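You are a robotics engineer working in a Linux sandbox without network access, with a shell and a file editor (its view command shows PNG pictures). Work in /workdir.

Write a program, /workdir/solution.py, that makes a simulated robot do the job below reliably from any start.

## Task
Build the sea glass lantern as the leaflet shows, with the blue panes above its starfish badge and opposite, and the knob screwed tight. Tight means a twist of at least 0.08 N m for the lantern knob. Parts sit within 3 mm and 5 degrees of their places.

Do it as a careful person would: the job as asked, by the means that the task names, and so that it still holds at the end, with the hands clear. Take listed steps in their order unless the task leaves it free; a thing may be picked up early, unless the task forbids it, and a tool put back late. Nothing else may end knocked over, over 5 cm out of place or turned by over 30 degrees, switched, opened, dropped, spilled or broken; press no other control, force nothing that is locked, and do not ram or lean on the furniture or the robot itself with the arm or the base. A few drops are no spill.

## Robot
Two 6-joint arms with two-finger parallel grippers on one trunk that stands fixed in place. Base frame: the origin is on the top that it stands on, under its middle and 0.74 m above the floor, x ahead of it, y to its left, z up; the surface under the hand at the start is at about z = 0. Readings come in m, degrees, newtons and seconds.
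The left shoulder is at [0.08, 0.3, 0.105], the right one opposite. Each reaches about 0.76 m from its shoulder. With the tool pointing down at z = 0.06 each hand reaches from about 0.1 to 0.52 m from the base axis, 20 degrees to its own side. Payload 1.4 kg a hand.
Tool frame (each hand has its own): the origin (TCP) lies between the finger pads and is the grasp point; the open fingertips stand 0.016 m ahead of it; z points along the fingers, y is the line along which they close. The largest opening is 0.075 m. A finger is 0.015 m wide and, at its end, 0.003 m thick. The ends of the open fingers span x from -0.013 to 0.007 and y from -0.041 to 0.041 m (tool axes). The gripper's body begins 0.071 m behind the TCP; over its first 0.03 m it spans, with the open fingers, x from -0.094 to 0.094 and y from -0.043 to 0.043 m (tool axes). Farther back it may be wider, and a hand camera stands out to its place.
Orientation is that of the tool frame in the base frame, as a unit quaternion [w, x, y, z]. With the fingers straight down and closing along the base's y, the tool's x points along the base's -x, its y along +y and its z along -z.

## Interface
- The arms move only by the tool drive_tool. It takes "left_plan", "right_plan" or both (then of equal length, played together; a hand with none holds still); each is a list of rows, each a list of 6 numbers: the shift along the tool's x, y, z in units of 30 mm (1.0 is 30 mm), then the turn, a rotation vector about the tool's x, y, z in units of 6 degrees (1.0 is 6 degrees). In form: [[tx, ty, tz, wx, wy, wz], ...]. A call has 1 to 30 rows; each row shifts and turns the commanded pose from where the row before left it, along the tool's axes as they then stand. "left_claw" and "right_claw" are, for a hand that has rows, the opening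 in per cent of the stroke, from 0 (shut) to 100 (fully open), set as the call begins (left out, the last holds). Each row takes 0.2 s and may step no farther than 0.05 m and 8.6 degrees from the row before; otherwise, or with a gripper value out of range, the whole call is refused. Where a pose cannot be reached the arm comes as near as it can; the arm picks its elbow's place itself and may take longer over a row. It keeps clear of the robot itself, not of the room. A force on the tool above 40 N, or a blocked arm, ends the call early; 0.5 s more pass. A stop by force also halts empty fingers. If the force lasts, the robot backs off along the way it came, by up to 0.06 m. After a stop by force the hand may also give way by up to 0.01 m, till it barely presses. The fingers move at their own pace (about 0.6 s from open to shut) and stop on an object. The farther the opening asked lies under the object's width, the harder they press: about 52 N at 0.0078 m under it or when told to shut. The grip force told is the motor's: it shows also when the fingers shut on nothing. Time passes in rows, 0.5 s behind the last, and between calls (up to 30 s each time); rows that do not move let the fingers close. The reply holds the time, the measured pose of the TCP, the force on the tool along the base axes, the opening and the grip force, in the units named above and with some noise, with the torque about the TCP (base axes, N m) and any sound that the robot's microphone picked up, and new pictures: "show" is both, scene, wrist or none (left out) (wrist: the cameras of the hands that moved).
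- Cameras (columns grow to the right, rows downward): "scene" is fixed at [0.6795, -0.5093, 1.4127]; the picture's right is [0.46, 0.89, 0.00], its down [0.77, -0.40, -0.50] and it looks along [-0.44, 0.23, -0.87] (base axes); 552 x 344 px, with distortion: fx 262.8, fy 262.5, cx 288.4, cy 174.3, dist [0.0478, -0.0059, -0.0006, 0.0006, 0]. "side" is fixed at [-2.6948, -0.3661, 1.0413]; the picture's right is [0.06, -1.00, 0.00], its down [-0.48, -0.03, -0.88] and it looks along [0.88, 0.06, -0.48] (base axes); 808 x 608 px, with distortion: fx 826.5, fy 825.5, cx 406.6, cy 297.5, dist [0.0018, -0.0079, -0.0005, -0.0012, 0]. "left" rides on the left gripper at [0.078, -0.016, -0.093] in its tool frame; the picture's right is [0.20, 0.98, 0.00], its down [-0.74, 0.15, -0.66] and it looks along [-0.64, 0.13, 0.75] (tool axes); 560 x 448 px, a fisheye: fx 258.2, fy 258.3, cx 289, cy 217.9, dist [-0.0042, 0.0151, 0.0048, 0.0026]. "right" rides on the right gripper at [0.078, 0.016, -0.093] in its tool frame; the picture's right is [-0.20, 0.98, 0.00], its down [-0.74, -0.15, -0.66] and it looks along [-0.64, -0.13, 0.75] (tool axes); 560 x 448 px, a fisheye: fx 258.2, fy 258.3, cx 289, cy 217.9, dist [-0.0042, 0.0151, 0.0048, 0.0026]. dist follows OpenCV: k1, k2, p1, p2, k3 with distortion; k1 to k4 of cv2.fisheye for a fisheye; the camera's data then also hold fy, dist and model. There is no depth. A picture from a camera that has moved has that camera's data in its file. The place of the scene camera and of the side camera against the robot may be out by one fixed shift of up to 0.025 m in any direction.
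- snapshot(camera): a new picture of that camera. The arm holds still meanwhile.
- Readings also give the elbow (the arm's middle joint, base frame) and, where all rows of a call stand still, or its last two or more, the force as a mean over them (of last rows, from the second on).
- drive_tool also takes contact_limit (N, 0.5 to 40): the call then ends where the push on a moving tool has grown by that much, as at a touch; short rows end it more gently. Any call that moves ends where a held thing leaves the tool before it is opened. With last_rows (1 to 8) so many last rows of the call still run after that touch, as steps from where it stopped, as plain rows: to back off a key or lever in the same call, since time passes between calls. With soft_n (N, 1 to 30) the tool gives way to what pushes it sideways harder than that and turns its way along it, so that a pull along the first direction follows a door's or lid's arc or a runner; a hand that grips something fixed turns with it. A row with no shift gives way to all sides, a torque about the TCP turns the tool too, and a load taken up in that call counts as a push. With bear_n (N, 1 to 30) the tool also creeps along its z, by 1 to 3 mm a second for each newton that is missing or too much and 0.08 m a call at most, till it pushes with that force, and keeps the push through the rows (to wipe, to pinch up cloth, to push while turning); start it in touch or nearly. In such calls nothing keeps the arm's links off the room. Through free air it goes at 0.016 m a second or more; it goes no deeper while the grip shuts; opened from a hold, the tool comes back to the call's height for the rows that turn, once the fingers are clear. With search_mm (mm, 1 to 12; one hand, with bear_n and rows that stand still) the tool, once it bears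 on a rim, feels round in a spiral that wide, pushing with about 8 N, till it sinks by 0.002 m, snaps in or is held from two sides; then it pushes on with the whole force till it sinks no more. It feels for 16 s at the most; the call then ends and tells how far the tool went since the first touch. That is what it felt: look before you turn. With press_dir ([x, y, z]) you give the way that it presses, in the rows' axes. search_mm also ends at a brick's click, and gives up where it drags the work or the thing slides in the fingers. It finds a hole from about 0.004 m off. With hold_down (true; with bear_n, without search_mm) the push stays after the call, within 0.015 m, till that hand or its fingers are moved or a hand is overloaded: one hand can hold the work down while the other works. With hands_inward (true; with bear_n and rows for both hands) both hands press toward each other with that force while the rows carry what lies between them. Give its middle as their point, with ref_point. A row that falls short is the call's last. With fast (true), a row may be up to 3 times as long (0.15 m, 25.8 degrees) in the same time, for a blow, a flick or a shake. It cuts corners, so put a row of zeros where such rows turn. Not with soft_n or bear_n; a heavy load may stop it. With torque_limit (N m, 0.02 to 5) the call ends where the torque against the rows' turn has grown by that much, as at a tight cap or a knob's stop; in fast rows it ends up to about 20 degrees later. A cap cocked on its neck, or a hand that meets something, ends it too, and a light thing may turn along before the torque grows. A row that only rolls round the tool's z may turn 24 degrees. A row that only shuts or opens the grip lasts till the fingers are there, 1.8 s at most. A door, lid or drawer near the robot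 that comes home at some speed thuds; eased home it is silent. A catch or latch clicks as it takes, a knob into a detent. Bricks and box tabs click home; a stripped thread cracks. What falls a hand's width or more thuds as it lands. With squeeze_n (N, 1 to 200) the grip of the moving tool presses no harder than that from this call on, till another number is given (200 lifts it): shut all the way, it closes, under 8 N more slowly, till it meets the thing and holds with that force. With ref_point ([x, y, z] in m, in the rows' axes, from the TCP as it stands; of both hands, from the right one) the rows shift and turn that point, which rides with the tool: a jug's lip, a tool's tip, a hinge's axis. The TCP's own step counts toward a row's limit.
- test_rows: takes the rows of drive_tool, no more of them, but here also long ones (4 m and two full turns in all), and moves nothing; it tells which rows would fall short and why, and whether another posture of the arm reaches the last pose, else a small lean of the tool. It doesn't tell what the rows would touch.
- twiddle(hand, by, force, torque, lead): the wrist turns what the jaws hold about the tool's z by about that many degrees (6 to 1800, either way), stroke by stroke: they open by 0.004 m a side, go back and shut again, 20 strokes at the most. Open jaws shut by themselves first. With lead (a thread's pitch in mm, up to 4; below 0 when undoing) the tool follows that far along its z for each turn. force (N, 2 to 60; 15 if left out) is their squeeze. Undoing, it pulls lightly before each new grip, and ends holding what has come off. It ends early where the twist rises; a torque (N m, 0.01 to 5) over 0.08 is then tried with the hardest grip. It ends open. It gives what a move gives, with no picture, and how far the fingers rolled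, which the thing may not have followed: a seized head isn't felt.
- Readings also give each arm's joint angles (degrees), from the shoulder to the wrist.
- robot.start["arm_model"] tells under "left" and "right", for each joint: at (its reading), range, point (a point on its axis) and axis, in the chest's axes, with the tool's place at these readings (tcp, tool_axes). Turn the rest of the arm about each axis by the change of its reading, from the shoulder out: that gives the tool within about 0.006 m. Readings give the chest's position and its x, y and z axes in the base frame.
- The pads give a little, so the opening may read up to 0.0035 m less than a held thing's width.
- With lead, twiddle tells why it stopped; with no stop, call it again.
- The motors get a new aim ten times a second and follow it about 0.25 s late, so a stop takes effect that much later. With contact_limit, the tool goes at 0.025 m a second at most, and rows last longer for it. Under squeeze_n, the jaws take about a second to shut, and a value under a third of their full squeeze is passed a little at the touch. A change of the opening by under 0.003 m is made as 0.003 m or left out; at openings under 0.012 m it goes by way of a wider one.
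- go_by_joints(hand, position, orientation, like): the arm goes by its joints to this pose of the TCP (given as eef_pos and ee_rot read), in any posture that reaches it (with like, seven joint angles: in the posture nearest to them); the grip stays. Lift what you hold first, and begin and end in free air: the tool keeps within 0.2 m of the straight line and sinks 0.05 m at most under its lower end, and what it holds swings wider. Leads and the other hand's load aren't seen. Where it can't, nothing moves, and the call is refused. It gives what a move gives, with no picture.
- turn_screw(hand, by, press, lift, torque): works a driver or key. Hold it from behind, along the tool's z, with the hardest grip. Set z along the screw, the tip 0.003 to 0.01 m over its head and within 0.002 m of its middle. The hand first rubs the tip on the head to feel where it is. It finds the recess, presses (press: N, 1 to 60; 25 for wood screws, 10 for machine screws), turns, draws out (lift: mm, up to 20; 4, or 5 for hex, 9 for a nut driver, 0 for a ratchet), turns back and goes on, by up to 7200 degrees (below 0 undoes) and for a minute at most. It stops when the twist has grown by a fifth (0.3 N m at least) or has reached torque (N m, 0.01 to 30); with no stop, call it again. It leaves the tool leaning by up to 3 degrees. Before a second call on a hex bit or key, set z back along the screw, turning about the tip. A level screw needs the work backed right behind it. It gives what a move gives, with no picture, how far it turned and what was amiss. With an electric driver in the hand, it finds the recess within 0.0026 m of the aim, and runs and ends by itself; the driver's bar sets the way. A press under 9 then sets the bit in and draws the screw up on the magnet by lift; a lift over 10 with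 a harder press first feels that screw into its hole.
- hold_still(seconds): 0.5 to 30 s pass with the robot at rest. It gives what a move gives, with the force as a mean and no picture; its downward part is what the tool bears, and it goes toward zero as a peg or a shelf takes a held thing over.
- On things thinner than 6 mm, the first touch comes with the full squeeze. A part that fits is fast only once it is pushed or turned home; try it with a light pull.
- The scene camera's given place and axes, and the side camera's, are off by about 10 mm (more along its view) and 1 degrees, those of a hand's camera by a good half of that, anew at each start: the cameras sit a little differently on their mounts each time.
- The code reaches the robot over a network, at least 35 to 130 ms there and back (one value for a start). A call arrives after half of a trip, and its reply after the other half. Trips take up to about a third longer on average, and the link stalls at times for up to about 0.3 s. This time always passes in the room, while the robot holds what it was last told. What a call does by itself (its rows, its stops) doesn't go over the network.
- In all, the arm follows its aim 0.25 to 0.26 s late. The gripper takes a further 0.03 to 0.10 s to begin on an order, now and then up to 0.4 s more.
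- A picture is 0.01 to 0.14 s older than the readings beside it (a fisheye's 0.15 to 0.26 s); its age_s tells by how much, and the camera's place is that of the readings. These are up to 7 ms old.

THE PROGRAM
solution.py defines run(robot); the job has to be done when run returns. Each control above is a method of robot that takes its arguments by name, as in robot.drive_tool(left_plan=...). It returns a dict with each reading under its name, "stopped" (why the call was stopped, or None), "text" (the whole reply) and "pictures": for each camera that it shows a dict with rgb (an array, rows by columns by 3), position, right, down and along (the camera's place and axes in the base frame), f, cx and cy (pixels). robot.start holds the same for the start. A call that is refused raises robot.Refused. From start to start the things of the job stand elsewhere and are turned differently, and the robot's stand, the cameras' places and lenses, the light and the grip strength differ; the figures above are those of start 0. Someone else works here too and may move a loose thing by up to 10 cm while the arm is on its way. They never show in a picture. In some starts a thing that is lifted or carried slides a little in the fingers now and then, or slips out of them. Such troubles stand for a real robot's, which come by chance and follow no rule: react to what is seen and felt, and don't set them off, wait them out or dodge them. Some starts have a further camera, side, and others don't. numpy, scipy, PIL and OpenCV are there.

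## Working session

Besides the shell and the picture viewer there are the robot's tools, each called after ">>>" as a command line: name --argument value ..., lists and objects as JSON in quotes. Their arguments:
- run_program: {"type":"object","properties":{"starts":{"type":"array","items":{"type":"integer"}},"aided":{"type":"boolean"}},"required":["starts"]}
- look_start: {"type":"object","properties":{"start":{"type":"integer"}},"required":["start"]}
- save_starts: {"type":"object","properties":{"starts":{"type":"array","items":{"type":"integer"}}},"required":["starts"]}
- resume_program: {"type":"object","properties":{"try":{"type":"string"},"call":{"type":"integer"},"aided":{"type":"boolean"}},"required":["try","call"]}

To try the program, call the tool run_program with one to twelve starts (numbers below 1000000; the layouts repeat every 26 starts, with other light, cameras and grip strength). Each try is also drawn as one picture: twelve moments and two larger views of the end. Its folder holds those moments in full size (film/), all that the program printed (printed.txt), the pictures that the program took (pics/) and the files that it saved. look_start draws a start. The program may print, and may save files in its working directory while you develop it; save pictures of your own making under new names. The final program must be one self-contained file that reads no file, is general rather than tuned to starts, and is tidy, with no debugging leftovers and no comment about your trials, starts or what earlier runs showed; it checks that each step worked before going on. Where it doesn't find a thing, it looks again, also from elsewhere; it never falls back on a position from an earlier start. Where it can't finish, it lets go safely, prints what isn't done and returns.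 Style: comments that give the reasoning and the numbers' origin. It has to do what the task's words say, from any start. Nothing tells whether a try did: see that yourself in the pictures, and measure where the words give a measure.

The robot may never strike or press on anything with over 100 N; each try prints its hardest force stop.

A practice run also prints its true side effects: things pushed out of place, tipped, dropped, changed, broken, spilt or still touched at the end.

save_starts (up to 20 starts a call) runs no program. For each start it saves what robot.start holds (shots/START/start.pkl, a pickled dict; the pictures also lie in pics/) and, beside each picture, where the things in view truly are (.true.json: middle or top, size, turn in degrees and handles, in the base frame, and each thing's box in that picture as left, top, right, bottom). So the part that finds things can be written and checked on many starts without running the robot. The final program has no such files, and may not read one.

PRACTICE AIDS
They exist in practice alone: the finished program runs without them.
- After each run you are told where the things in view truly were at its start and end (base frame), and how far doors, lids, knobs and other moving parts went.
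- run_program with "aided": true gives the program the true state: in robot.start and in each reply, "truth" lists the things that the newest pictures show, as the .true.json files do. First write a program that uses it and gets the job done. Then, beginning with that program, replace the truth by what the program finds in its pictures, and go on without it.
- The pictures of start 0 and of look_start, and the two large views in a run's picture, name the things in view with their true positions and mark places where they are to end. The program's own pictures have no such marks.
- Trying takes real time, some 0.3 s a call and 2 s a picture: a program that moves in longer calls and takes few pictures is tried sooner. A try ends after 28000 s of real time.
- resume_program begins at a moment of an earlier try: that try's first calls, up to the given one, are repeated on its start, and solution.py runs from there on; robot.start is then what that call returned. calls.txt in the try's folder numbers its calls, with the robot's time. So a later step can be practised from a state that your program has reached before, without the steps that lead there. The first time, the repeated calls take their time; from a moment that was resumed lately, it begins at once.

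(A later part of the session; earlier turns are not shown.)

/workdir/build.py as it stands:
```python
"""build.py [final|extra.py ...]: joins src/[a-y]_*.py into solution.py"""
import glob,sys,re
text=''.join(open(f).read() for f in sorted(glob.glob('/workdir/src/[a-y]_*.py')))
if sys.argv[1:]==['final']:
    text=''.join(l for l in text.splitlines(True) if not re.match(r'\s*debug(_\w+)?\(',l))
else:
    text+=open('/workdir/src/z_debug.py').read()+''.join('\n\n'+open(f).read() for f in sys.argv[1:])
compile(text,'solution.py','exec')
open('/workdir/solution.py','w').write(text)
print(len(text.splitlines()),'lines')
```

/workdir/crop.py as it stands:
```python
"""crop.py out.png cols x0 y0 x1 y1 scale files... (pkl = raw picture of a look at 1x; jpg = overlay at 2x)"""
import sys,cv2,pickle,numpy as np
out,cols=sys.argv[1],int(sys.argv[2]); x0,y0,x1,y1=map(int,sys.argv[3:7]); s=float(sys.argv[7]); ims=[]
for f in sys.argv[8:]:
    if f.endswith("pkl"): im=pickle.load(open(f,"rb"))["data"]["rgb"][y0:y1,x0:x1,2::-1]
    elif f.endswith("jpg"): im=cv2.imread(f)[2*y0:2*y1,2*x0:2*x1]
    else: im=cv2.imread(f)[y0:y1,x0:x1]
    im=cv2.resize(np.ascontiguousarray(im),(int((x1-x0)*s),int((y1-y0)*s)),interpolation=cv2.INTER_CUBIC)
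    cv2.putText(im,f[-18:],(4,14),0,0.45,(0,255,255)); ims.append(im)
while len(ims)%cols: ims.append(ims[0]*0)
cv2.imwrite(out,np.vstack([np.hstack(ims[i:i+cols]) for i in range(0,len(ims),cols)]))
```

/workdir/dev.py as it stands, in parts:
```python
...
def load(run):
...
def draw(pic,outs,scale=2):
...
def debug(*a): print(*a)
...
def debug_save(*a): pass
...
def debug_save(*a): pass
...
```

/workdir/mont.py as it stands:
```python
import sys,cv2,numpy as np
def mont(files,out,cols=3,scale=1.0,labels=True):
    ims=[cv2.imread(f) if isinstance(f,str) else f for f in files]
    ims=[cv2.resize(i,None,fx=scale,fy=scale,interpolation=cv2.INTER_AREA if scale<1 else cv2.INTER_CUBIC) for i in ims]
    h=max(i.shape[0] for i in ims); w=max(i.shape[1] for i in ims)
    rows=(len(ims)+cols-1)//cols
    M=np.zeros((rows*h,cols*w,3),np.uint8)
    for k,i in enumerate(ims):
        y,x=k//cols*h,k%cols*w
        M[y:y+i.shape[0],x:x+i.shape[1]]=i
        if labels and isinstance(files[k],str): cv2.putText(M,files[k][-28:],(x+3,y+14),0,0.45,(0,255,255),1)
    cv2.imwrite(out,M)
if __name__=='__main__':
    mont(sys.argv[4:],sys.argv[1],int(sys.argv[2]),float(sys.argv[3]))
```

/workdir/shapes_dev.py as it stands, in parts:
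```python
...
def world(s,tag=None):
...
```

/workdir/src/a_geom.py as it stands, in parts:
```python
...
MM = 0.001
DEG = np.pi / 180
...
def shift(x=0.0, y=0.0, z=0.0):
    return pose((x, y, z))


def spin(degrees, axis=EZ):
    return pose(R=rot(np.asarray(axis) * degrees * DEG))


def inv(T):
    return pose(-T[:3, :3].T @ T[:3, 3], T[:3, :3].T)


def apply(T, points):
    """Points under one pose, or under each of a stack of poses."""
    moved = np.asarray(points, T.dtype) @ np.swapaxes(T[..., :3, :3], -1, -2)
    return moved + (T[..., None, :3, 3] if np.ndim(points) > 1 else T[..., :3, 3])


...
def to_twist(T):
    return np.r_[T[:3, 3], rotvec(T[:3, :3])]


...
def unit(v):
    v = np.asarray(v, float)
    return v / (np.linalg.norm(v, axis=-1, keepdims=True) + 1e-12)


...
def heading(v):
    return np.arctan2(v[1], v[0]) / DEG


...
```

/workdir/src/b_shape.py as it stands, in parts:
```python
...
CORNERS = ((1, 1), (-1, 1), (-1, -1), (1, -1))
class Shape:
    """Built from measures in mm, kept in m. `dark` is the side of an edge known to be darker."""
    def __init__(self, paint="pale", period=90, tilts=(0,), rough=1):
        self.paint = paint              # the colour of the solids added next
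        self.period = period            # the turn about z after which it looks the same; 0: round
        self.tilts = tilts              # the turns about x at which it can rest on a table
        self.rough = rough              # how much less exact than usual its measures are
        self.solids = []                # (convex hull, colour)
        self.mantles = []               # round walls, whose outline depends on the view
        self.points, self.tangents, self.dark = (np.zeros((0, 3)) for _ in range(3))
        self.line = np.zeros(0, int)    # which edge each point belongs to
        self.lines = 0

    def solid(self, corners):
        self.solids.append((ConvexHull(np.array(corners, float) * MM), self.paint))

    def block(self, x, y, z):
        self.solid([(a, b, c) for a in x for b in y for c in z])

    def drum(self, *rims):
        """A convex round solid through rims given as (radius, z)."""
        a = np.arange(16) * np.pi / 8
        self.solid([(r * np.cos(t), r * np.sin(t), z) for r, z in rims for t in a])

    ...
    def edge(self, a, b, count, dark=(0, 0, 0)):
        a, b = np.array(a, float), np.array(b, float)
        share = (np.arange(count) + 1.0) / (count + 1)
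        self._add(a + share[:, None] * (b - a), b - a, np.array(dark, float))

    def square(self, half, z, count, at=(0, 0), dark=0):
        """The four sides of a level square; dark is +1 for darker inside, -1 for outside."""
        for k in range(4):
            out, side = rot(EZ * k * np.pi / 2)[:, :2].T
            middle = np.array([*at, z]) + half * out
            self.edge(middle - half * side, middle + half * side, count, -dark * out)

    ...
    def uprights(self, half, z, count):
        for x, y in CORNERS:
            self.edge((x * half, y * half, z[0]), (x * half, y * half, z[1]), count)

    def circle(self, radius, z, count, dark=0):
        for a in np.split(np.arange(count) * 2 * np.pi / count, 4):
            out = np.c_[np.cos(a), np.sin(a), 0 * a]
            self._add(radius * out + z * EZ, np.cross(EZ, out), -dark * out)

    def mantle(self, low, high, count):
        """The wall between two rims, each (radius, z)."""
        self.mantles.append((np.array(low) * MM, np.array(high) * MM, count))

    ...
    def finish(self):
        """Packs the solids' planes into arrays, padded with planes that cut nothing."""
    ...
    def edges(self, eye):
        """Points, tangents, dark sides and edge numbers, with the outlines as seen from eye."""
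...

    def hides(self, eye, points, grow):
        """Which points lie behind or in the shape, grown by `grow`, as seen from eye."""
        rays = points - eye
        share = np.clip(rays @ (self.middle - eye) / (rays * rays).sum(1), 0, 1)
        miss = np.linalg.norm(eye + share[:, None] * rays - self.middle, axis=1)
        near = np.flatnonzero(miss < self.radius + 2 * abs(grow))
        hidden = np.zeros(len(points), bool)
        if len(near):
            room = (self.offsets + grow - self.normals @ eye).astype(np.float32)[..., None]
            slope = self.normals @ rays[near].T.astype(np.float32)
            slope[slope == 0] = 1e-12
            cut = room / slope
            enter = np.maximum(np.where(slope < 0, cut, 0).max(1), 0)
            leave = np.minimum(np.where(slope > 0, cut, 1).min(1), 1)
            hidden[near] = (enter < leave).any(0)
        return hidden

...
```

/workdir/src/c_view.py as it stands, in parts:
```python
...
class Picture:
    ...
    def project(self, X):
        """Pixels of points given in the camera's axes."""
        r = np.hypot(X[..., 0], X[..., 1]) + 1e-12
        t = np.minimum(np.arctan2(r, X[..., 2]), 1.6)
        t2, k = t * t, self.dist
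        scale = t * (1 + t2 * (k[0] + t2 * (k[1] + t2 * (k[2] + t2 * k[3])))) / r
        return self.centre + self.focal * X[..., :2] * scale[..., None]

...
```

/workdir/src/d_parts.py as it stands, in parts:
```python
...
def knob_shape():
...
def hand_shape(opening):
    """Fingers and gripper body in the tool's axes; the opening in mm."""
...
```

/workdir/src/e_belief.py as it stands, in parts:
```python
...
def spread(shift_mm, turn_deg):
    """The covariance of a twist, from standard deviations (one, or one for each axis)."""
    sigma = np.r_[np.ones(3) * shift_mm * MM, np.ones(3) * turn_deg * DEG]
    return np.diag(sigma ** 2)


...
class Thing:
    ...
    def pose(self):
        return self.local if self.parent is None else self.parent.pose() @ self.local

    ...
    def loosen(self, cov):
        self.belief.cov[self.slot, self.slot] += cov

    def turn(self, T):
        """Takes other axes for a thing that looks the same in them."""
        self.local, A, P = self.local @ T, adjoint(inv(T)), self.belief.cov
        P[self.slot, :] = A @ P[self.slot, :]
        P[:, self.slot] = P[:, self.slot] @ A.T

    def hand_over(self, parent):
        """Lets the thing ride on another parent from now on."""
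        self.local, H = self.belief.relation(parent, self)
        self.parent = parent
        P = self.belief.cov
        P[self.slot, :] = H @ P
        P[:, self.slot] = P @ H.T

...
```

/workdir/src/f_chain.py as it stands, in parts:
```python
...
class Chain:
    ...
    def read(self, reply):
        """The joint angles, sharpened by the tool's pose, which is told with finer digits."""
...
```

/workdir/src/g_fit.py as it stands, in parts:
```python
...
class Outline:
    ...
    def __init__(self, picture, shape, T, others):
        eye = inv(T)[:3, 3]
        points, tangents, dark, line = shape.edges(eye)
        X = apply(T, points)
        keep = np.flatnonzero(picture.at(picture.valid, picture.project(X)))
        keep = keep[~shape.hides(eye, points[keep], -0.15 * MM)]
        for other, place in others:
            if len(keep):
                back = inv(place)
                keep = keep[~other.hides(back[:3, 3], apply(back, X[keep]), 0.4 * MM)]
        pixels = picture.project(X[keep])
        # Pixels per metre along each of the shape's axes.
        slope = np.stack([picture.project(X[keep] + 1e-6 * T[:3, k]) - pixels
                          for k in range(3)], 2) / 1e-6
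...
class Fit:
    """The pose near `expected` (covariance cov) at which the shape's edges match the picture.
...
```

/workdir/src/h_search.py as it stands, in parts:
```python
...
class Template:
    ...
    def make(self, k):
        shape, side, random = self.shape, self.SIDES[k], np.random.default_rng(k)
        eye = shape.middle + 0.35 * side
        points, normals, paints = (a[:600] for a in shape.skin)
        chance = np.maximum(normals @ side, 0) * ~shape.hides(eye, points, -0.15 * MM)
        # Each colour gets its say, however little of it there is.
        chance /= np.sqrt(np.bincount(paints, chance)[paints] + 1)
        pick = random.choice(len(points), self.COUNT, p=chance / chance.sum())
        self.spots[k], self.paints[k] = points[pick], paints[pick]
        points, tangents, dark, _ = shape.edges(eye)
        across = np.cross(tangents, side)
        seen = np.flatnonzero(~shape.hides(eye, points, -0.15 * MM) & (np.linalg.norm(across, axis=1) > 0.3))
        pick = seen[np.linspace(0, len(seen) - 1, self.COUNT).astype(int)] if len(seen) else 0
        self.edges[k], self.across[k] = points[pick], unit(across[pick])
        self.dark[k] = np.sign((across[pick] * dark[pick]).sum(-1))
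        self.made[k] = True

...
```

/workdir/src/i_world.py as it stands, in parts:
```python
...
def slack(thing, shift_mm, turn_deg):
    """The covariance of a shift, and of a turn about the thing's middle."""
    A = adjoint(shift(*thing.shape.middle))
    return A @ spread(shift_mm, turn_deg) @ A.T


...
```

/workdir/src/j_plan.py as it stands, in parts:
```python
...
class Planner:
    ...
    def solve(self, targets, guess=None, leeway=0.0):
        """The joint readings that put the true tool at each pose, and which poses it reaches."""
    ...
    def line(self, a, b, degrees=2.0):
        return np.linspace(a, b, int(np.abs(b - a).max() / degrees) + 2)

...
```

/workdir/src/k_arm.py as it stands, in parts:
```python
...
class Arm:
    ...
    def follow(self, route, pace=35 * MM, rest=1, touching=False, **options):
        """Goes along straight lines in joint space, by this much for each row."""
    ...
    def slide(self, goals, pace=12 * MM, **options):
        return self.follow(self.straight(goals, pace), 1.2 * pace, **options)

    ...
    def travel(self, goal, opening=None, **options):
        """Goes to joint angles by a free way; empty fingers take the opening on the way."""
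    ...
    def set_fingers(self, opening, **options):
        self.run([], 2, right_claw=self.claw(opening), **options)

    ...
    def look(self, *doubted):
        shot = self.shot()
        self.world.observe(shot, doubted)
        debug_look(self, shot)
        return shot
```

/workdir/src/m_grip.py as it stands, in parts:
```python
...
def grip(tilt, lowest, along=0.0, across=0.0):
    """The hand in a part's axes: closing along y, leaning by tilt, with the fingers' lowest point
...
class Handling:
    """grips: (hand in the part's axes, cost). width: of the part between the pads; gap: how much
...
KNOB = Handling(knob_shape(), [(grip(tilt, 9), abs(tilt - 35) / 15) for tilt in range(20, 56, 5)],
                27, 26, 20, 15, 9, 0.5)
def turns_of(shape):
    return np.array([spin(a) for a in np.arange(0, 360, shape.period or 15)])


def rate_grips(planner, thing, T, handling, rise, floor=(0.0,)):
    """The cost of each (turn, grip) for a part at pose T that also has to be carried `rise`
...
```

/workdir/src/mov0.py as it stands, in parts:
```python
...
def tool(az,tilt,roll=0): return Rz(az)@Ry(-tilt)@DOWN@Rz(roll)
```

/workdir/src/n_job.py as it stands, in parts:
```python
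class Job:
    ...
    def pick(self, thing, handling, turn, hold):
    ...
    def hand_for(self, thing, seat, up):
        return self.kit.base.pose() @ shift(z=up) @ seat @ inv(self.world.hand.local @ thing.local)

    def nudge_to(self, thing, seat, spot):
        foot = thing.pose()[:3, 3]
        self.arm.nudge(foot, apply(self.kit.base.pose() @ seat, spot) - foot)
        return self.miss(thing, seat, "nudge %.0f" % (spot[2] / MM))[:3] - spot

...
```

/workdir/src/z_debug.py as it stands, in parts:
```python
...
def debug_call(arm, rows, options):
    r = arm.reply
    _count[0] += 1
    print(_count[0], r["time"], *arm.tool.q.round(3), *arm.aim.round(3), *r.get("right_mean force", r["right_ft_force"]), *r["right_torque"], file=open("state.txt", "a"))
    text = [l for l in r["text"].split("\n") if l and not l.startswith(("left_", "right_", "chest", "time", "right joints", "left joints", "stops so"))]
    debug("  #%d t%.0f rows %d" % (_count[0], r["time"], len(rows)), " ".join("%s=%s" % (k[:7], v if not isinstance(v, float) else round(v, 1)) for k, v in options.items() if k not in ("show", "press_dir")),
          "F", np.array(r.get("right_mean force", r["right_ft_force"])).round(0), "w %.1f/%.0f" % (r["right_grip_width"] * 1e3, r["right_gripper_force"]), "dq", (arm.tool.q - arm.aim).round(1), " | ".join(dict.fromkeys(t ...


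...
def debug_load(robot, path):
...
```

```bash
cd /workdir; cat > exp/x6.py <<'E'
def run(robot):
    j = debug_load(robot, "/workdir/runs/014_start1/ck_12.pkl"); arm, world, kit = j.arm, j.world, j.kit
    knob = kit.knob
    hold = grip(30, 9)
    costs = rate_grips(j.planner, knob, knob.pose(), Handling(knob.shape, [(hold, 0)], 27, 26, 20, 15, 9, .5), 0.015)[0]
    j.pick(knob, KNOB, turns_of(knob.shape)[costs[:, 0].argmin()], hold)
    def seat(az):
        T = kit.base.pose()
        return shift(*kit.roof.local[:2, 3], 0.1805) @ spin(az - heading(T[:3, 0]))
    arm.travel(j.planner.solve(j.hand_for(knob, seat(70), 0.025)[None])[0][0], rest=3, show="wrist"); arm.look(knob)
    s = seat(70)
    arm.slide(j.hand_for(knob, s, 0.015), 4 * MM, rest=3, show="wrist"); arm.look(knob); s = seat(70)
    for _ in range(3):
        if np.abs(j.nudge_to(knob, s, np.r_[0, 0, 0.011])[:2]).max() < 0.5 * MM: break
    j.nudge_to(knob, s, np.r_[0, 0, 0.0065])
    def tell(tag):
        t = {x["name"]: x for x in arm.reply.get("truth") or []}
        debug("TT", tag, [(n, t["lantern " + n].get("centre"), t["lantern " + n].get("yaw"), t["lantern " + n].get("tilt")) for n in ("knob", "roof", "base") if "lantern " + n in t], "Tq", arm.reply["right_torque"], "rel", (to_twist(inv(kit.roof.pose()) @ knob.pose()) / np.repeat([MM, DEG], 3)).round(1))
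    height = 0.007
    for n in range(22):
        T0 = kit.base.pose()
        def arc(a, b, up):
            return np.array([kit.base.pose() @ shift(z=up) @ seat(az) @ hold for az in np.linspace(a, b, int(abs(a - b) / 5) + 1)])
        if n == 0:
            hold = inv(world.hand.local @ knob.local)
        q = j.planner.solve(arc(70, -30, height - 0.002), leeway=2)[0]
        stopped = arm.follow(q[1:], rest=3, touching=True, torque_limit=0.15, show="wrist")
        debug("stopped", stopped)
        arm.look(knob); tell("end %d" % n)
        knob.hand_over(kit.roof); arm.held = None
        arm.set_fingers(0.040)
        knob.loosen(slack(knob, 1, 2))
        hold = grip(30, 9)
        q = j.planner.solve(arc(heading(world.tool.pose()[:3, 1]) - 90, 70, height), leeway=2)[0]
        arm.follow(q[1:], rest=3, show="wrist")
        arm.look(knob); tell("free %d" % n)
        height = float(np.clip(knob.local[2, 3] - 0.052, 0, 0.008))
        knob.turn(spin(heading(world.tool.pose()[:3, 1]) - heading(knob.pose()[:3, 1])))
        foot = apply(world.tool.pose() @ inv(hold), (0, 0, 0))
        debug("regrip miss", (apply(kit.base.pose() @ seat(70), (0, 0, height)) - foot) / MM)
        arm.run([], 6, right_claw=0, squeeze_n=15)
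        knob.hand_over(world.hand); arm.held = knob
        knob.loosen(slack(knob, 1, 1))
        if n % 4 == 3: debug_save(j, "k%d" % n)
E
python build.py exp/x6.py
```

```text
2010 lines
```

>>> resume_program --try "014_start1" --call 216 --aided true

```text
start 1: the program ran to its end; ended at 913 s after 99 calls; force stops 0; side effects: lantern roof is still touched; picture: runs/015_start1/film.png
truly, at the start (base frame, m): lantern post middle [0.587, -0.454, 0.069], turned -45.0 degrees; lantern post middle [0.626, -0.414, 0.069], turned -45.0 degrees; lantern post middle [0.666, -0.375, 0.069], turned -45.0 degrees; lantern post middle [0.706, -0.335, 0.069], turned -45.0 degrees; blue mosaic pane middle [0.255, 0.122, 0.055], turned -44.0 degrees; green mosaic pane middle [0.138, 0.001, 0.055], turned -44.0 degrees; green mosaic pane middle [0.216, 0.081, 0.055], turned -44.0 degrees; blue mosaic pane middle [0.177, 0.041, 0.055], turned -44.0 degrees; brass candle holder middle [0.213, -0.059, 0.019], turned -44.0 degrees; battery candle middle [0.265, -0.11, 0.037], turned -44.0 degrees; lantern top frame middle [0.322, 0.002, 0.013], turned -44.0 degrees; lantern roof middle [0.576, -0.265, 0.039], turned -45.0 degrees; lantern knob middle [0.5, -0.325, 0.024], turned -1.0 degrees; lantern base middle [0.398, -0.175, 0.019], turned -45.0 degrees; lantern post board middle [0.578, -0.327, 0.012], turned -45.0 degrees; lantern pane board middle [0.249, 0.01, 0.011], turned -44.0 degrees
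truly, at the end (base frame, m): lantern post middle [0.33, -0.175, 0.075], turned 45.0 degrees; lantern post middle [0.398, -0.242, 0.075], turned 45.0 degrees; lantern post middle [0.398, -0.107, 0.075], turned 45.0 degrees; lantern post middle [0.466, -0.175, 0.075], turned 45.0 degrees; blue mosaic pane middle [0.365, -0.209, 0.079], turned 135.0 degrees; green mosaic pane middle [0.432, -0.209, 0.079], turned -135.0 degrees; green mosaic pane middle [0.364, -0.141, 0.079], turned -135.0 degrees; blue mosaic pane middle [0.513, -0.108, 0.002], turned 45.0 degrees; battery candle middle [0.397, -0.175, 0.065], turned -19.0 degrees; lantern top frame middle [0.399, -0.175, 0.132], turned 135.0 degrees; lantern roof middle [0.398, -0.175, 0.159], turned -45.0 degrees; lantern knob middle [0.172, 0.012, 0.022], turned 56.0 degrees; lantern base middle [0.398, -0.175, 0.019], turned -45.0 degrees; lantern leaflet middle [0.556, 0.06, 0.133], turned -45.0 degrees; lantern pane board middle [0.25, 0.01, 0.011], turned -44.0 degrees; lantern post board middle [0.58, -0.326, 0.012], turned -45.0 degrees
```

```bash
cd /workdir; grep -vE "^   L" runs/015_start1/log.txt | cut -c1-260 | sed 's/sd.*//' | sed -n 10,48p
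```

```text
in hand [-1.95 -0.02 -1.02  1.76  0.11  0.15] opening 0.0269
  #222 t551 rows 23  F [-4. -1. -4.] w 26.9/16 dq [ 0.  -0.3  0.2 -0.6 -0.2 -0.6] 
  #223 t553 rows 6  F [4. 0. 3.] w 26.7/16 dq [-0.1  0.1  0.   0.2 -0.1 -0.4] 
  #224 t556 rows 5  F [-4. -1. -3.] w 26.9/16 dq [-0.1  0.1 -0.4 -0.2  0.1 -0.2] 
ST nudge 11 [ 0.6 -1.3 11.4  0.4  0.3 -0.2] 
  #225 t557 rows 4  F [4. 0. 2.] w 26.9/16 dq [-0.1  0.3 -0.2 -0.2  0.2 -0.2] 
ST nudge 11 [-0.5  0.6 10.4  0.6  0.6 -0.1] 
  #226 t558 rows 4  F [-4. -0. -4.] w 26.7/17 dq [-0.2  0.2 -0.7  0.   0.  -0.2] 
ST nudge 11 [ 0.5 -0.9 13.   0.4  0.3 -0.2] 
  #227 t561 rows 7  F [ 1. -1. 11.] w 26.7/16 dq [-0.2 -0.4 -0.5 -0.6 -0.1 -0.2] 
ST nudge 6 [ 0.1  0.6  8.9  1.   0.5 -0.1] 
  #228 t567 rows 23 torque_=0.1 F [-4. -1.  3.] w 26.9/16 dq [-0.1 -0.6 -0.2 -1.1 -0.7 -0.6] 
stopped None
TT end 0 [('knob', [0.398, -0.171, 0.206], -34.0, 1), ('roof', [0.399, -0.175, 0.159], -45.0, 0), ('base', [0.398, -0.175, 0.019], -45.0, 0)] Tq [0.06, 0.01, 0.06] rel [  2.8   1.4  60.8   0.6  -0.7 -75.1]
  #229 t568 rows 2 right_c=53.3 F [-3. -2. -2.] w 39.7/0 dq [-0.1 -0.  -0.5 -0.3 -0.5 -0.6] heard: thud
  #230 t574 rows 23  F [-4.  0. -3.] w 39.7/0 dq [-0.2 -0.3  0.2 -0.8  0.4  0.7] 
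TT free 0 [('knob', [0.172, 0.012, 0.022], 56.0, 78), ('roof', [0.398, -0.174, 0.159], -45.0, 0), ('base', [0.398, -0.175, 0.019], -45.0, 0)] Tq [-0.03, -0.01, -0.05] rel [  2.8   1.6  60.9   0.5  -0.7 -75.1]
regrip miss [-0.28 -1.48  0.71]
  #231 t578 rows 6 right_c=0 squeeze=15 F [-1.  0. -1.] w 0.0/29 dq [-0.2 -0.  -0.2 -0.3  0.4  0.4] 
  #232 t583 rows 23 torque_=0.1 F [-3. -2. -3.] w 0.0/29 dq [-0.2 -0.1 -0.1 -0.6 -0.6 -0.5] 
stopped None
TT end 1 [('knob', [0.172, 0.012, 0.022], 56.0, 78), ('roof', [0.398, -0.174, 0.159], -45.0, 0), ('base', [0.398, -0.175, 0.019], -45.0, 0)] Tq [0.06, 0.03, 0.04] rel [  0.2  -3.5  59.9  -1.5  -0.1 -76. ]
  #233 t584 rows 2 right_c=53.3 F [-1. -1. -1.] w 39.9/0 dq [-0.2 -0.1  0.1 -0.6 -0.6 -0.6] 
  #234 t589 rows 23  F [-2.  0. -2.] w 39.9/0 dq [ 0.  -0.2  0.1 -0.8  0.7  0.9] 
TT free 1 [('knob', [0.172, 0.012, 0.022], 56.0, 78), ('roof', [0.398, -0.174, 0.159], -45.0, 0), ('base', [0.398, -0.175, 0.019], -45.0, 0)] Tq [-0.01, -0.04, -0.03] rel [  0.2  -3.4  60.   -1.6  -0.1 -76. ]
regrip miss [-0.9 -2.4 -0.5]
  #235 t593 rows 6 right_c=0 squeeze=15 F [0. 1. 0.] w 0.0/30 dq [-0.1  0.  -0.1 -0.4  0.5  0.3] 
  #236 t599 rows 23 torque_=0.1 F [-2. -2. -2.] w 0.0/30 dq [-0.1  0.3 -0.6 -0.4 -0.5 -0.5] 
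stopped None
TT end 2 [('knob', [0.172, 0.012, 0.022], 56.0, 78), ('roof', [0.398, -0.174, 0.159], -45.0, 0), ('base', [0.398, -0.175, 0.019], -45.0, 0)] Tq [0.04, -0.01, 0.08] rel [ -3.3   1.3  58.   -0.5   2.  -75.9]
  #237 t600 rows 2 right_c=53.3 F [2. 1. 2.] w 39.9/0 dq [-0.1  0.3 -0.5 -0.4 -0.5 -0.5] 
  #238 t605 rows 23  F [-4.  0. -3.] w 39.9/0 dq [-0.1  0.2 -0.5 -0.3  0.4  0.4] 
TT free 2 [('knob', [0.172, 0.012, 0.022], 56.0, 78), ('roof', [0.398, -0.174, 0.159], -45.0, 0), ('base', [0.398, -0.175, 0.019], -45.0, 0)] Tq [-0.03, -0.06, -0.02] rel [ -6.2   6.8  61.4  -6.   -1.1 -75.7]
regrip miss [-1.05 -1.98 -0.57]
  #239 t609 rows 6 right_c=0 squeeze=15 F [-0.  0. -0.] w 0.0/16 dq [-0.1  0.2 -0.3 -0.3  0.4  0.4] 
  #240 t614 rows 23 torque_=0.1 F [-2. -2. -1.] w 0.0/16 dq [-0.3  0.4 -0.7 -0.4 -0.8 -0.7] 
stopped None
TT end 3 [('knob', [0.172, 0.012, 0.022], 56.0, 78), ('roof', [0.398, -0.174, 0.159], -45.0, 0), ('base', [0.398, -0.175, 0.019], -45.0, 0)] Tq [0.09, 0.01, 0.07] rel [  8.7   5.5  60.2  -0.6   6.5 -75.3]
  #241 t616 rows 2 right_c=53.3 F [2. 0. 2.] w 39.9/0 dq [-0.1  0.3 -0.5 -0.4 -0.3 -0.7] 
```

```bash
cd /workdir; ls runs/015_start1/L*.pkl | head -8; python crop.py v/a.png 3 235 125 315 225 6 runs/014_start1/L097.pkl runs/015_start1/L097.pkl runs/015_start1/L099.pkl; grep -E "^   L" runs/015_start1/log.txt | head -7
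```

```text
runs/015_start1/L094.pkl
runs/015_start1/L095.pkl
runs/015_start1/L096.pkl
runs/015_start1/L097.pkl
runs/015_start1/L098.pkl
runs/015_start1/L099.pkl
runs/015_start1/L100.pkl
runs/015_start1/L101.pkl
   L94  base 1.00 leafl 0.94(2.0) board 0.93(1.2) post 0.97 post 0.91 knob 0.78
   L95  base 0.95 leafl 0.58 board 0.88 post 0.89 post 0.96 knob 0.72
   L96  base 0.88 leafl 0.76 board 0.87(2.1) post 0.97 knob 0.76
   L97  leafl 0.94 roof 0.80(1.0) board 0.86 board 1.00 post 1.00 knob 0.67
   L98  leafl 0.89 roof 0.78 board 0.87 board 1.00 post 1.00 knob 0.66
   L99  leafl 0.94 roof 0.74 board 0.64 post 1.00(1.2) post 1.00(1.7) knob 0.66
   L100  leafl 0.90(1.2) roof 0.77(1.9) board 0.87 board 1.00(1.2) post 1.00 knob 0.49(3.3)
```

View /workdir/v/a.png

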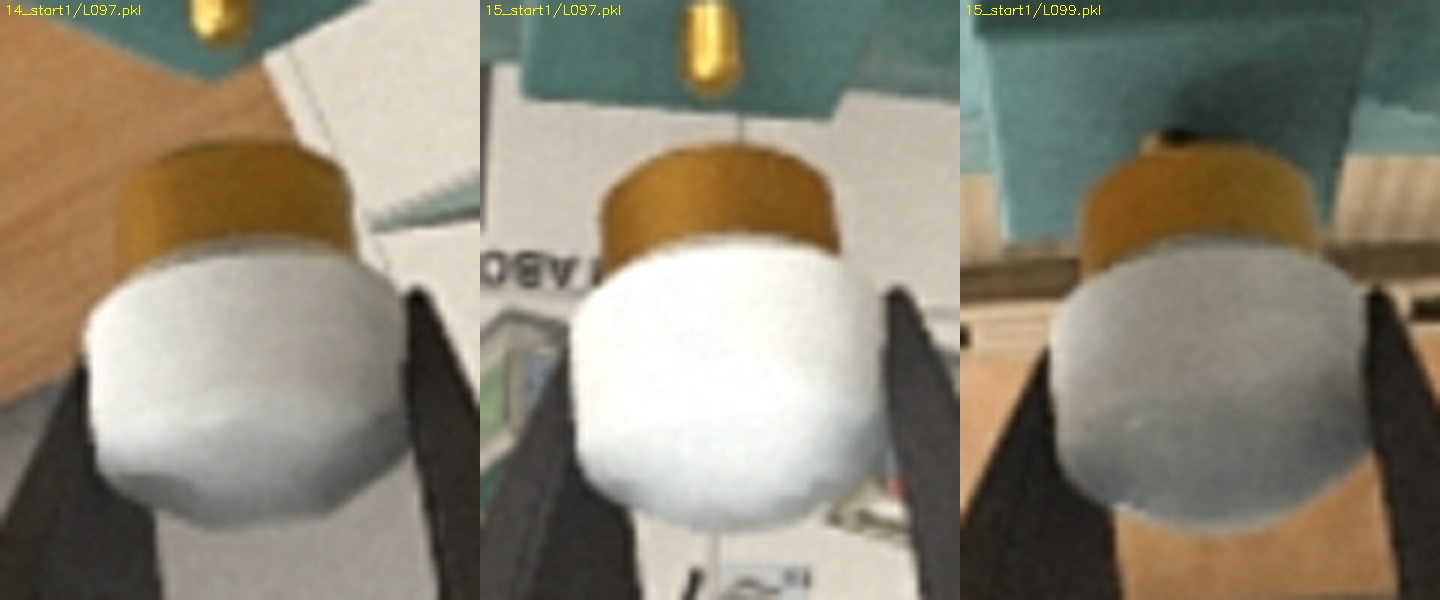

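```bash
cd /workdir; cat > shapefit.py <<'E'
exec(open('/workdir/dev.py').read())
from scipy.optimize import minimize
def looks(files,name,shapes):
    out=[]
    for f in files:
        d=pickle.load(open(f,'rb')); back=inv(d['camera'])
        T=[T for n,T in d['things'] if n==name][0]
        others=[(hand_shape(round(d['opening']/MM,1)),inv(d['mount']))]+[(shapes[n],back@P) for n,P in d['things'] if n in shapes and n!=name]
        out.append([Picture(d['data']),back@T,others,f])
    return out
def fits(L,shape,cov,keep=False):
    F=[Fit(p,shape,T,cov,o) for p,T,o,_ in L]
    if keep:
        for l,f in zip(L,F): l[1]=f.pose
    return F
def tune(L,make,p,cov,free,rounds=3):
    p=np.array(p,float)
    for step in (0.8,0.5,0.3,0.15,0.08)[-rounds-2:]:
        F=fits(L,make(*p),cov*4,True); F=fits(L,make(*p),cov,True)
        val=lambda p:np.mean([f.score/max(f.seen,1) for f in fits(L,make(*p),cov)])
        best=val(p)
        for k in free:
            for s in (step,-step):
                moved=False
                for _ in range(4):
                    t=p.copy(); t[k]+=s; v=val(t)
                    if v<=best: break
                    best,p,moved=v,t,True
                if moved: break
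        print(step,p.round(2),round(best,3),np.mean([f.match for f in F]).round(2),flush=True)
    return p
def show(L,shape,cov,size=60,scale=5,cols=4):
    ims=[]
    for (p,T,o,f),F in zip(L,fits(L,shape,cov)):
        im=draw(p,[F],scale); c=(p.project(apply(F.pose,shape.middle))*scale).astype(int); r=size*scale//2
        im=cv2.copyMakeBorder(im,r,r,r,r,0)[c[1]:c[1]+2*r,c[0]:c[0]+2*r].copy(); ims.append(im)
    while len(ims)%cols: ims.append(ims[0]*0)
    cv2.imwrite('v/a.png',np.vstack([np.hstack(ims[i:i+cols]) for i in range(0,len(ims),cols)]))
E
cat > t11.py <<'E'
exec(open('/workdir/shapefit.py').read())
def knob(rc,h1,R,h2,h3,r4,h4):
    s = Shape("brass", 0, (0, 92, 146, 180))
    s.drum((rc, 0), (rc, h1))
    s.paint = "pale"
    s.drum((rc+.5,h1),(R, h2), (R, h3), (r4, h4))
    s.circle(rc, 0, 24)
    s.circle(R, h2, 24)
    s.circle(r4, h4, 24)
    s.circle(R, h3, 24)
    s.mantle((rc, 0), (rc, h1), 3)
    s.mantle((R, h2), (R, h3), 5)
    s.mantle((R, h3), (r4, h4), 2)
    return s.finish()
files=['runs/014_start1/L%03d.pkl'%k for k in (94,95,96,97,100)]+['runs/015_start1/L%03d.pkl'%k for k in (95,97,99)]+sorted(glob.glob('runs/014_start2/L*.pkl'))[-14:-10]
L=looks(files,'knob',{})
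cov=spread(1.2,1)
p=tune(L,knob,(10.9,11.5,13.95,12.5,26,8.5,31),cov,[0,3,4,5,6])
show(L,knob(*p),cov,76,4)
E
time python t11.py
```

```text
0.8 [10.9  11.5  13.95 12.5  26.    6.9  31.  ] 1.509 0.77
0.5 [10.9  11.5  13.95 12.5  26.    6.9  31.  ] 1.532 0.78
0.3 [10.9  11.5  13.95 12.5  25.7   6.6  31.  ] 1.539 0.78
0.15 [10.75 11.5  13.95 12.5  25.7   6.6  31.  ] 1.548 0.79
0.08 [10.83 11.5  13.95 12.5  25.62  6.44 31.  ] 1.557 0.79
real	0m5.423s
user	0m5.435s
sys	0m0.152s
```

View /workdir/v/a.png

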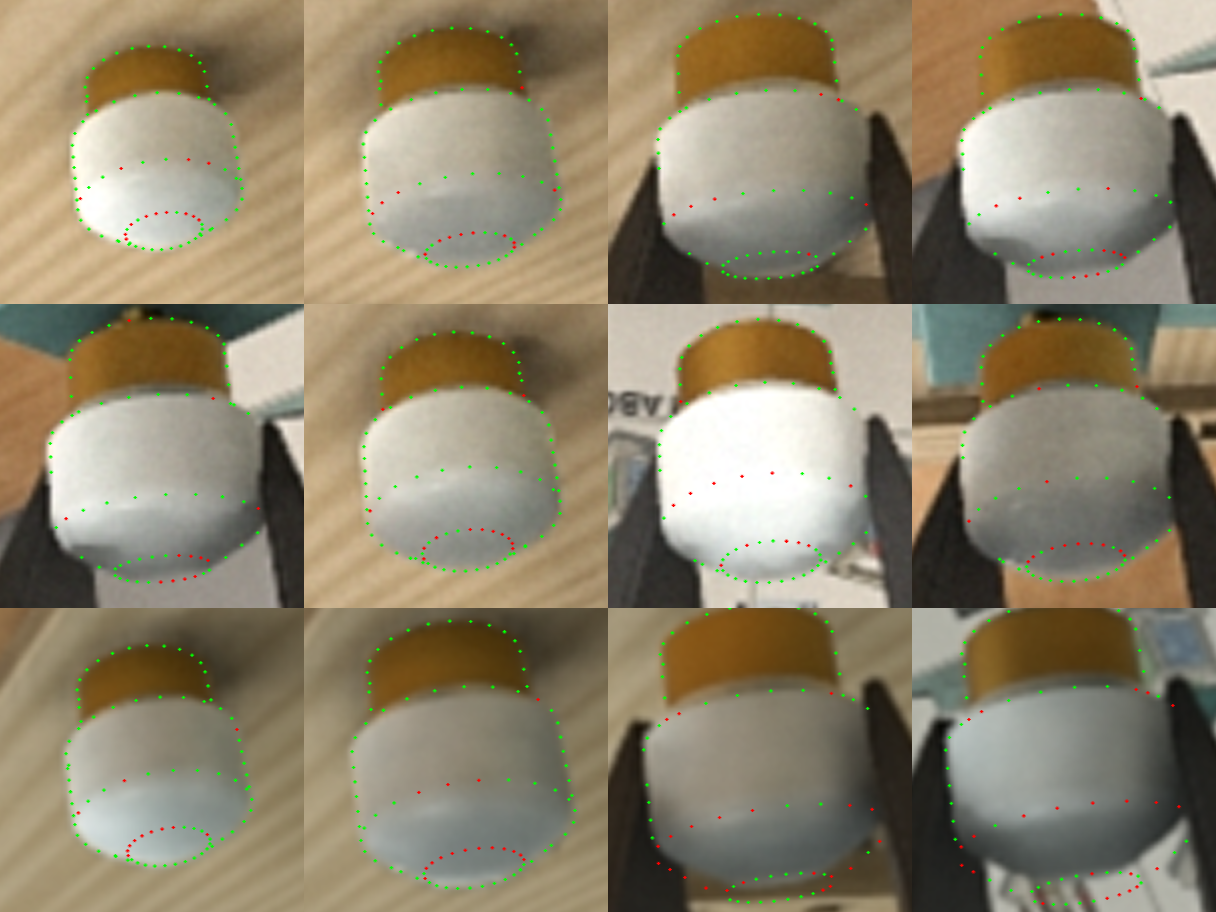

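```bash
cd /workdir; python - <<'E'
p='src/b_shape.py'; s=open(p).read()
s=s.replace("""        self.lines = 0

    def solid""","""        self.lines = 0
        self.blunt = []                 # the edges that show only where they bound the shape

    def solid""")
s=s.replace("""    def mantle(self, low, high, count):""","""    def shoulder(self, radius, z, count):
        self.circle(radius, z, count)
        self.blunt += range(self.lines - 4, self.lines)

    def mantle(self, low, high, count):""")
s=s.replace("""    def hides(self, eye, points, grow):""","""    def shows(self, eye, points, line):
        \"\"\"Which of its own edge points can be made out from eye.\"\"\"
        behind = points + np.isin(line, self.blunt)[:, None] * 3 * MM * unit(points - eye)
        return ~self.hides(eye, behind, -0.15 * MM)

    def hides(self, eye, points, grow):""")
open(p,'w').write(s)
p='src/g_fit.py'; s=open(p).read()
s=s.replace("keep = keep[~shape.hides(eye, points[keep], -0.15 * MM)]","keep = keep[shape.shows(eye, points[keep], line[keep])]")
open(p,'w').write(s)
p='src/h_search.py'; s=open(p).read()
s=s.replace("points, tangents, dark, _ = shape.edges(eye)","points, tangents, dark, line = shape.edges(eye)")
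s=s.replace("np.flatnonzero(~shape.hides(eye, points, -0.15 * MM) & (np","np.flatnonzero(shape.shows(eye, points, line) & (np")
open(p,'w').write(s)
E
cat > t11.py <<'E'
exec(open('/workdir/shapefit.py').read())
def knob(rc,h1,R,h2,h3,r4,h4,r1):
    s = Shape("brass", 0, (0, 92, 146, 180))
    s.drum((rc, 0), (rc, h1))
    s.paint = "pale"
    s.drum((r1,h1),(R, h2), (R, h3), (r4, h4))
    s.circle(rc, 0, 32)
    s.circle(r1, h1, 32, dark=1)
    s.shoulder(R, h2, 32)
    s.shoulder(r4, h4, 24)
    s.shoulder(R, h3, 32)
    s.mantle((rc, 0), (rc, h1), 4)
    s.mantle((R, h2), (R, h3), 5)
    s.mantle((R, h3), (r4, h4), 3)
    return s.finish()
files=['runs/014_start1/L%03d.pkl'%k for k in (94,95,96,97,100)]+['runs/015_start1/L%03d.pkl'%k for k in (95,97,99)]+sorted(glob.glob('runs/014_start2/L*.pkl'))[-14:-10]
L=looks(files,'knob',{})
cov=spread(1.5,1)
for p0 in ((10.8,11,13.95,13,25.6,6.5,31,12.5),(11,10,13.95,13,25.6,7,31,11.5)):
  p=tune(L,knob,p0,cov,[0,1,3,4,5,7])
show(L,knob(*p),cov,76,4)
E
time python t11.py
```

```text
0.8 [10.8   9.4  13.95 12.2  25.6   6.5  31.   12.5 ] 1.776 0.84
0.5 [10.8   8.9  13.95 12.2  25.6   6.5  31.   12.  ] 1.8 0.9
0.3 [10.8   8.6  13.95 12.2  25.9   6.5  31.   11.7 ] 1.824 0.91
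0.15 [10.95  8.45 13.95 12.2  25.75  6.35 31.   11.7 ] 1.831 0.92
0.08 [10.95  8.45 13.95 12.28 25.83  6.35 31.   11.7 ] 1.829 0.92
0.8 [11.    8.4  13.95 12.2  25.6   6.2  31.   11.5 ] 1.812 0.86
0.5 [11.    8.4  13.95 12.2  25.6   6.2  31.   11.5 ] 1.818 0.92
0.3 [11.    8.4  13.95 12.2  25.9   6.5  31.   11.8 ] 1.822 0.91
0.15 [11.    8.7  13.95 12.05 25.9   6.5  31.   11.8 ] 1.826 0.92
0.08 [11.    8.7  13.95 12.05 25.98  6.5  31.   11.8 ] 1.825 0.92
real	0m11.860s
user	0m11.933s
sys	0m0.128s
```

View /workdir/v/a.png

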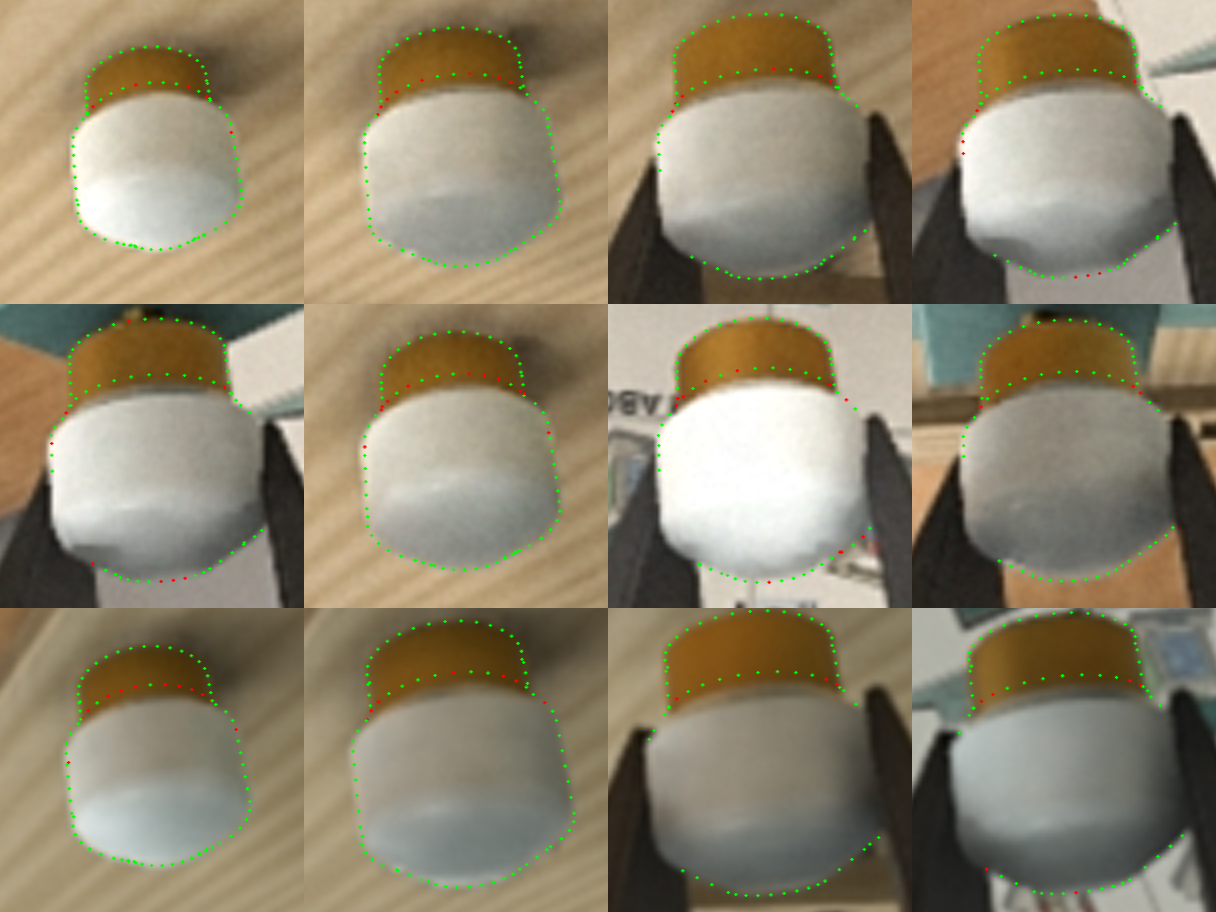

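```bash
cd /workdir; sed -i 's/s.circle(r1, h1, 32, dark=1)/s.circle(r1, h1, 32, dark=-1)/; s/^for p0 in .*/for p0 in ((11,10,13.95,12.2,25.9,6.5,31,11.1),(11,10.5,13.95,12.2,25.9,6.5,31,12)):/' t11.py; python t11.py | sed -n '5p;10p'; cp v/a.png v/b.png
cat > t12.py <<'E'
exec(open('/workdir/shapefit.py').read())
def roof(ze,c,zc,zt,rs,zs,r0):
    s = Shape("teal")
    s.solid([(x * r, y * r, z) for x, y in CORNERS for r, z in ((64, ze-1.5), (64, ze), (r0, zc))])
    s.block((-35, 35), (-35, 35), (0, 9))
    s.block((-c, c), (-c, c), (zc, zt))
    s.paint = "brass"
    s.drum((rs, zt), (rs, zs-1.5),(1.5,zs))
    s.square(64, ze, 20)
    s.square(c, zt, 8)
    s.square(c, zc, 8)
    s.uprights(c, (zc, zt), 4)
    for x, y in CORNERS:
        s.edge((64 * x, 64 * y, ze), (r0 * x, r0 * y, zc), 10)
    s.mantle((rs, zt), (rs, zs-1.5), 4)
    s.shoulder(1.5,zs,12)
    return s.finish()
n=[int(l.split()[0][1:]) for l in open('runs/014_start1/log.txt') if l.startswith('   L') and 'roof' in l]
files=['runs/014_start1/L%03d.pkl'%k for k in (5,6,86,87,88,89,90,92,93,97)]+['runs/015_start1/L%03d.pkl'%k for k in (97,101)]
L=looks(files,'roof',{'knob':knob_shape()})
cov=spread(1,.5)
p=tune(L,roof,(10.5,17.8,35,52,2.7,61,17.8),cov,[1,2,3,4,5,6])
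show(L,roof(*p),cov,150,2)
E
python t12.py
```

```text
0.08 [11.15 10.08 13.95 12.35 25.56  5.85 31.   11.25] 1.996 0.99
0.08 [11.   10.42 13.95 12.2  25.9   5.9  31.   11.7 ] 1.984 0.98Traceback (most recent call last):
  File "/workdir/t12.py", line 20, in <module>
    L=looks(files,'roof',{'knob':knob_shape()})
  File "<string>", line 7, in looks
IndexError: list index out of range
```

View /workdir/v/a.png

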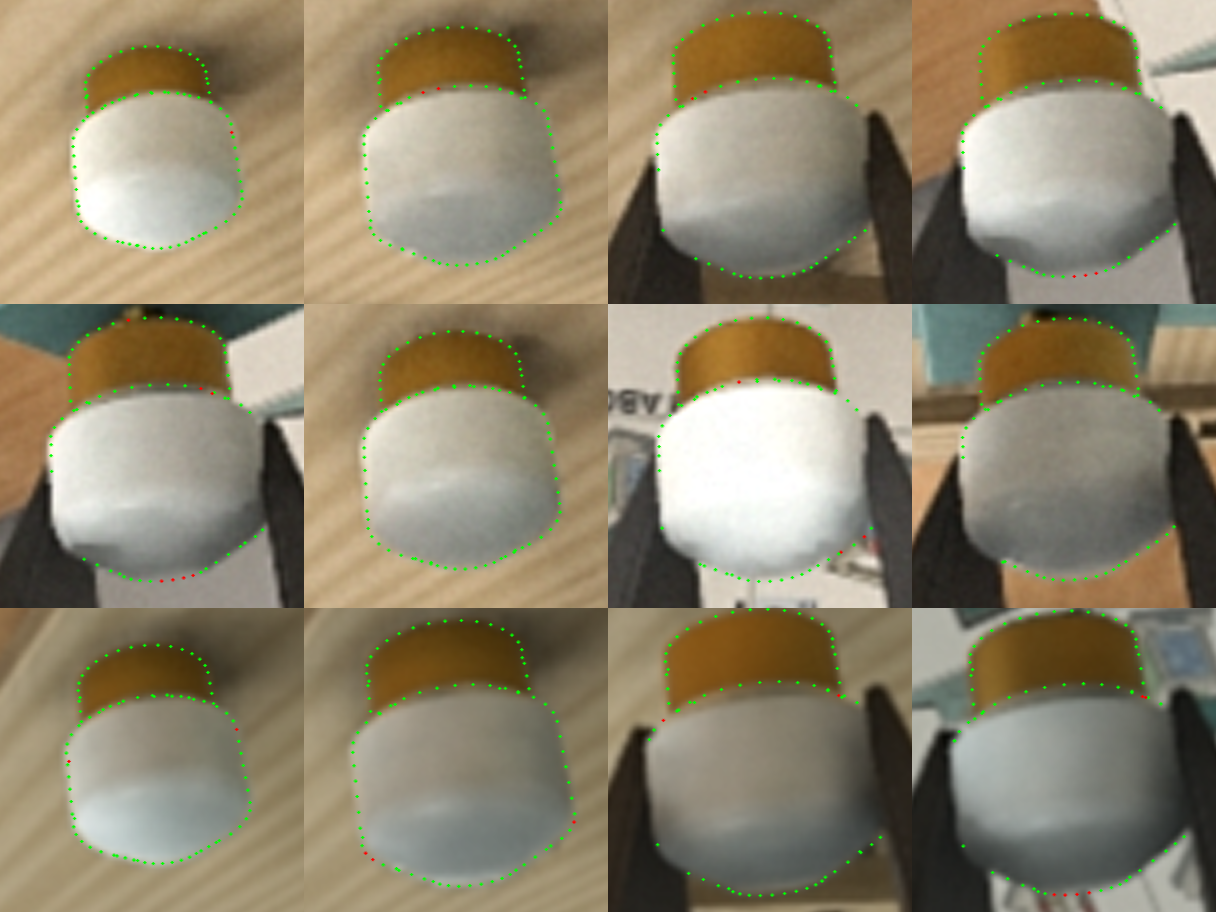

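```bash
cd /workdir; sed -i 's/(5,6,86,87,88,89,90,92,93,97)/(85,86,87,88,89,90,91,92,93,97)/' t12.py; python t12.py
```

```text
0.8 [10.5 17.8 31.8 51.2  2.7 61.  18.6] 1.819 0.82
0.5 [10.5 17.8 31.3 50.7  2.7 60.5 19.1] 1.85 0.93
0.3 [10.5 17.8 31.  50.7  2.7 60.5 19.1] 1.852 0.94
0.15 [10.5  17.8  31.15 50.55  2.7  60.65 19.1 ] 1.854 0.94
0.08 [10.5  17.8  31.15 50.63  2.62 60.73 19.1 ] 1.859 0.94
```

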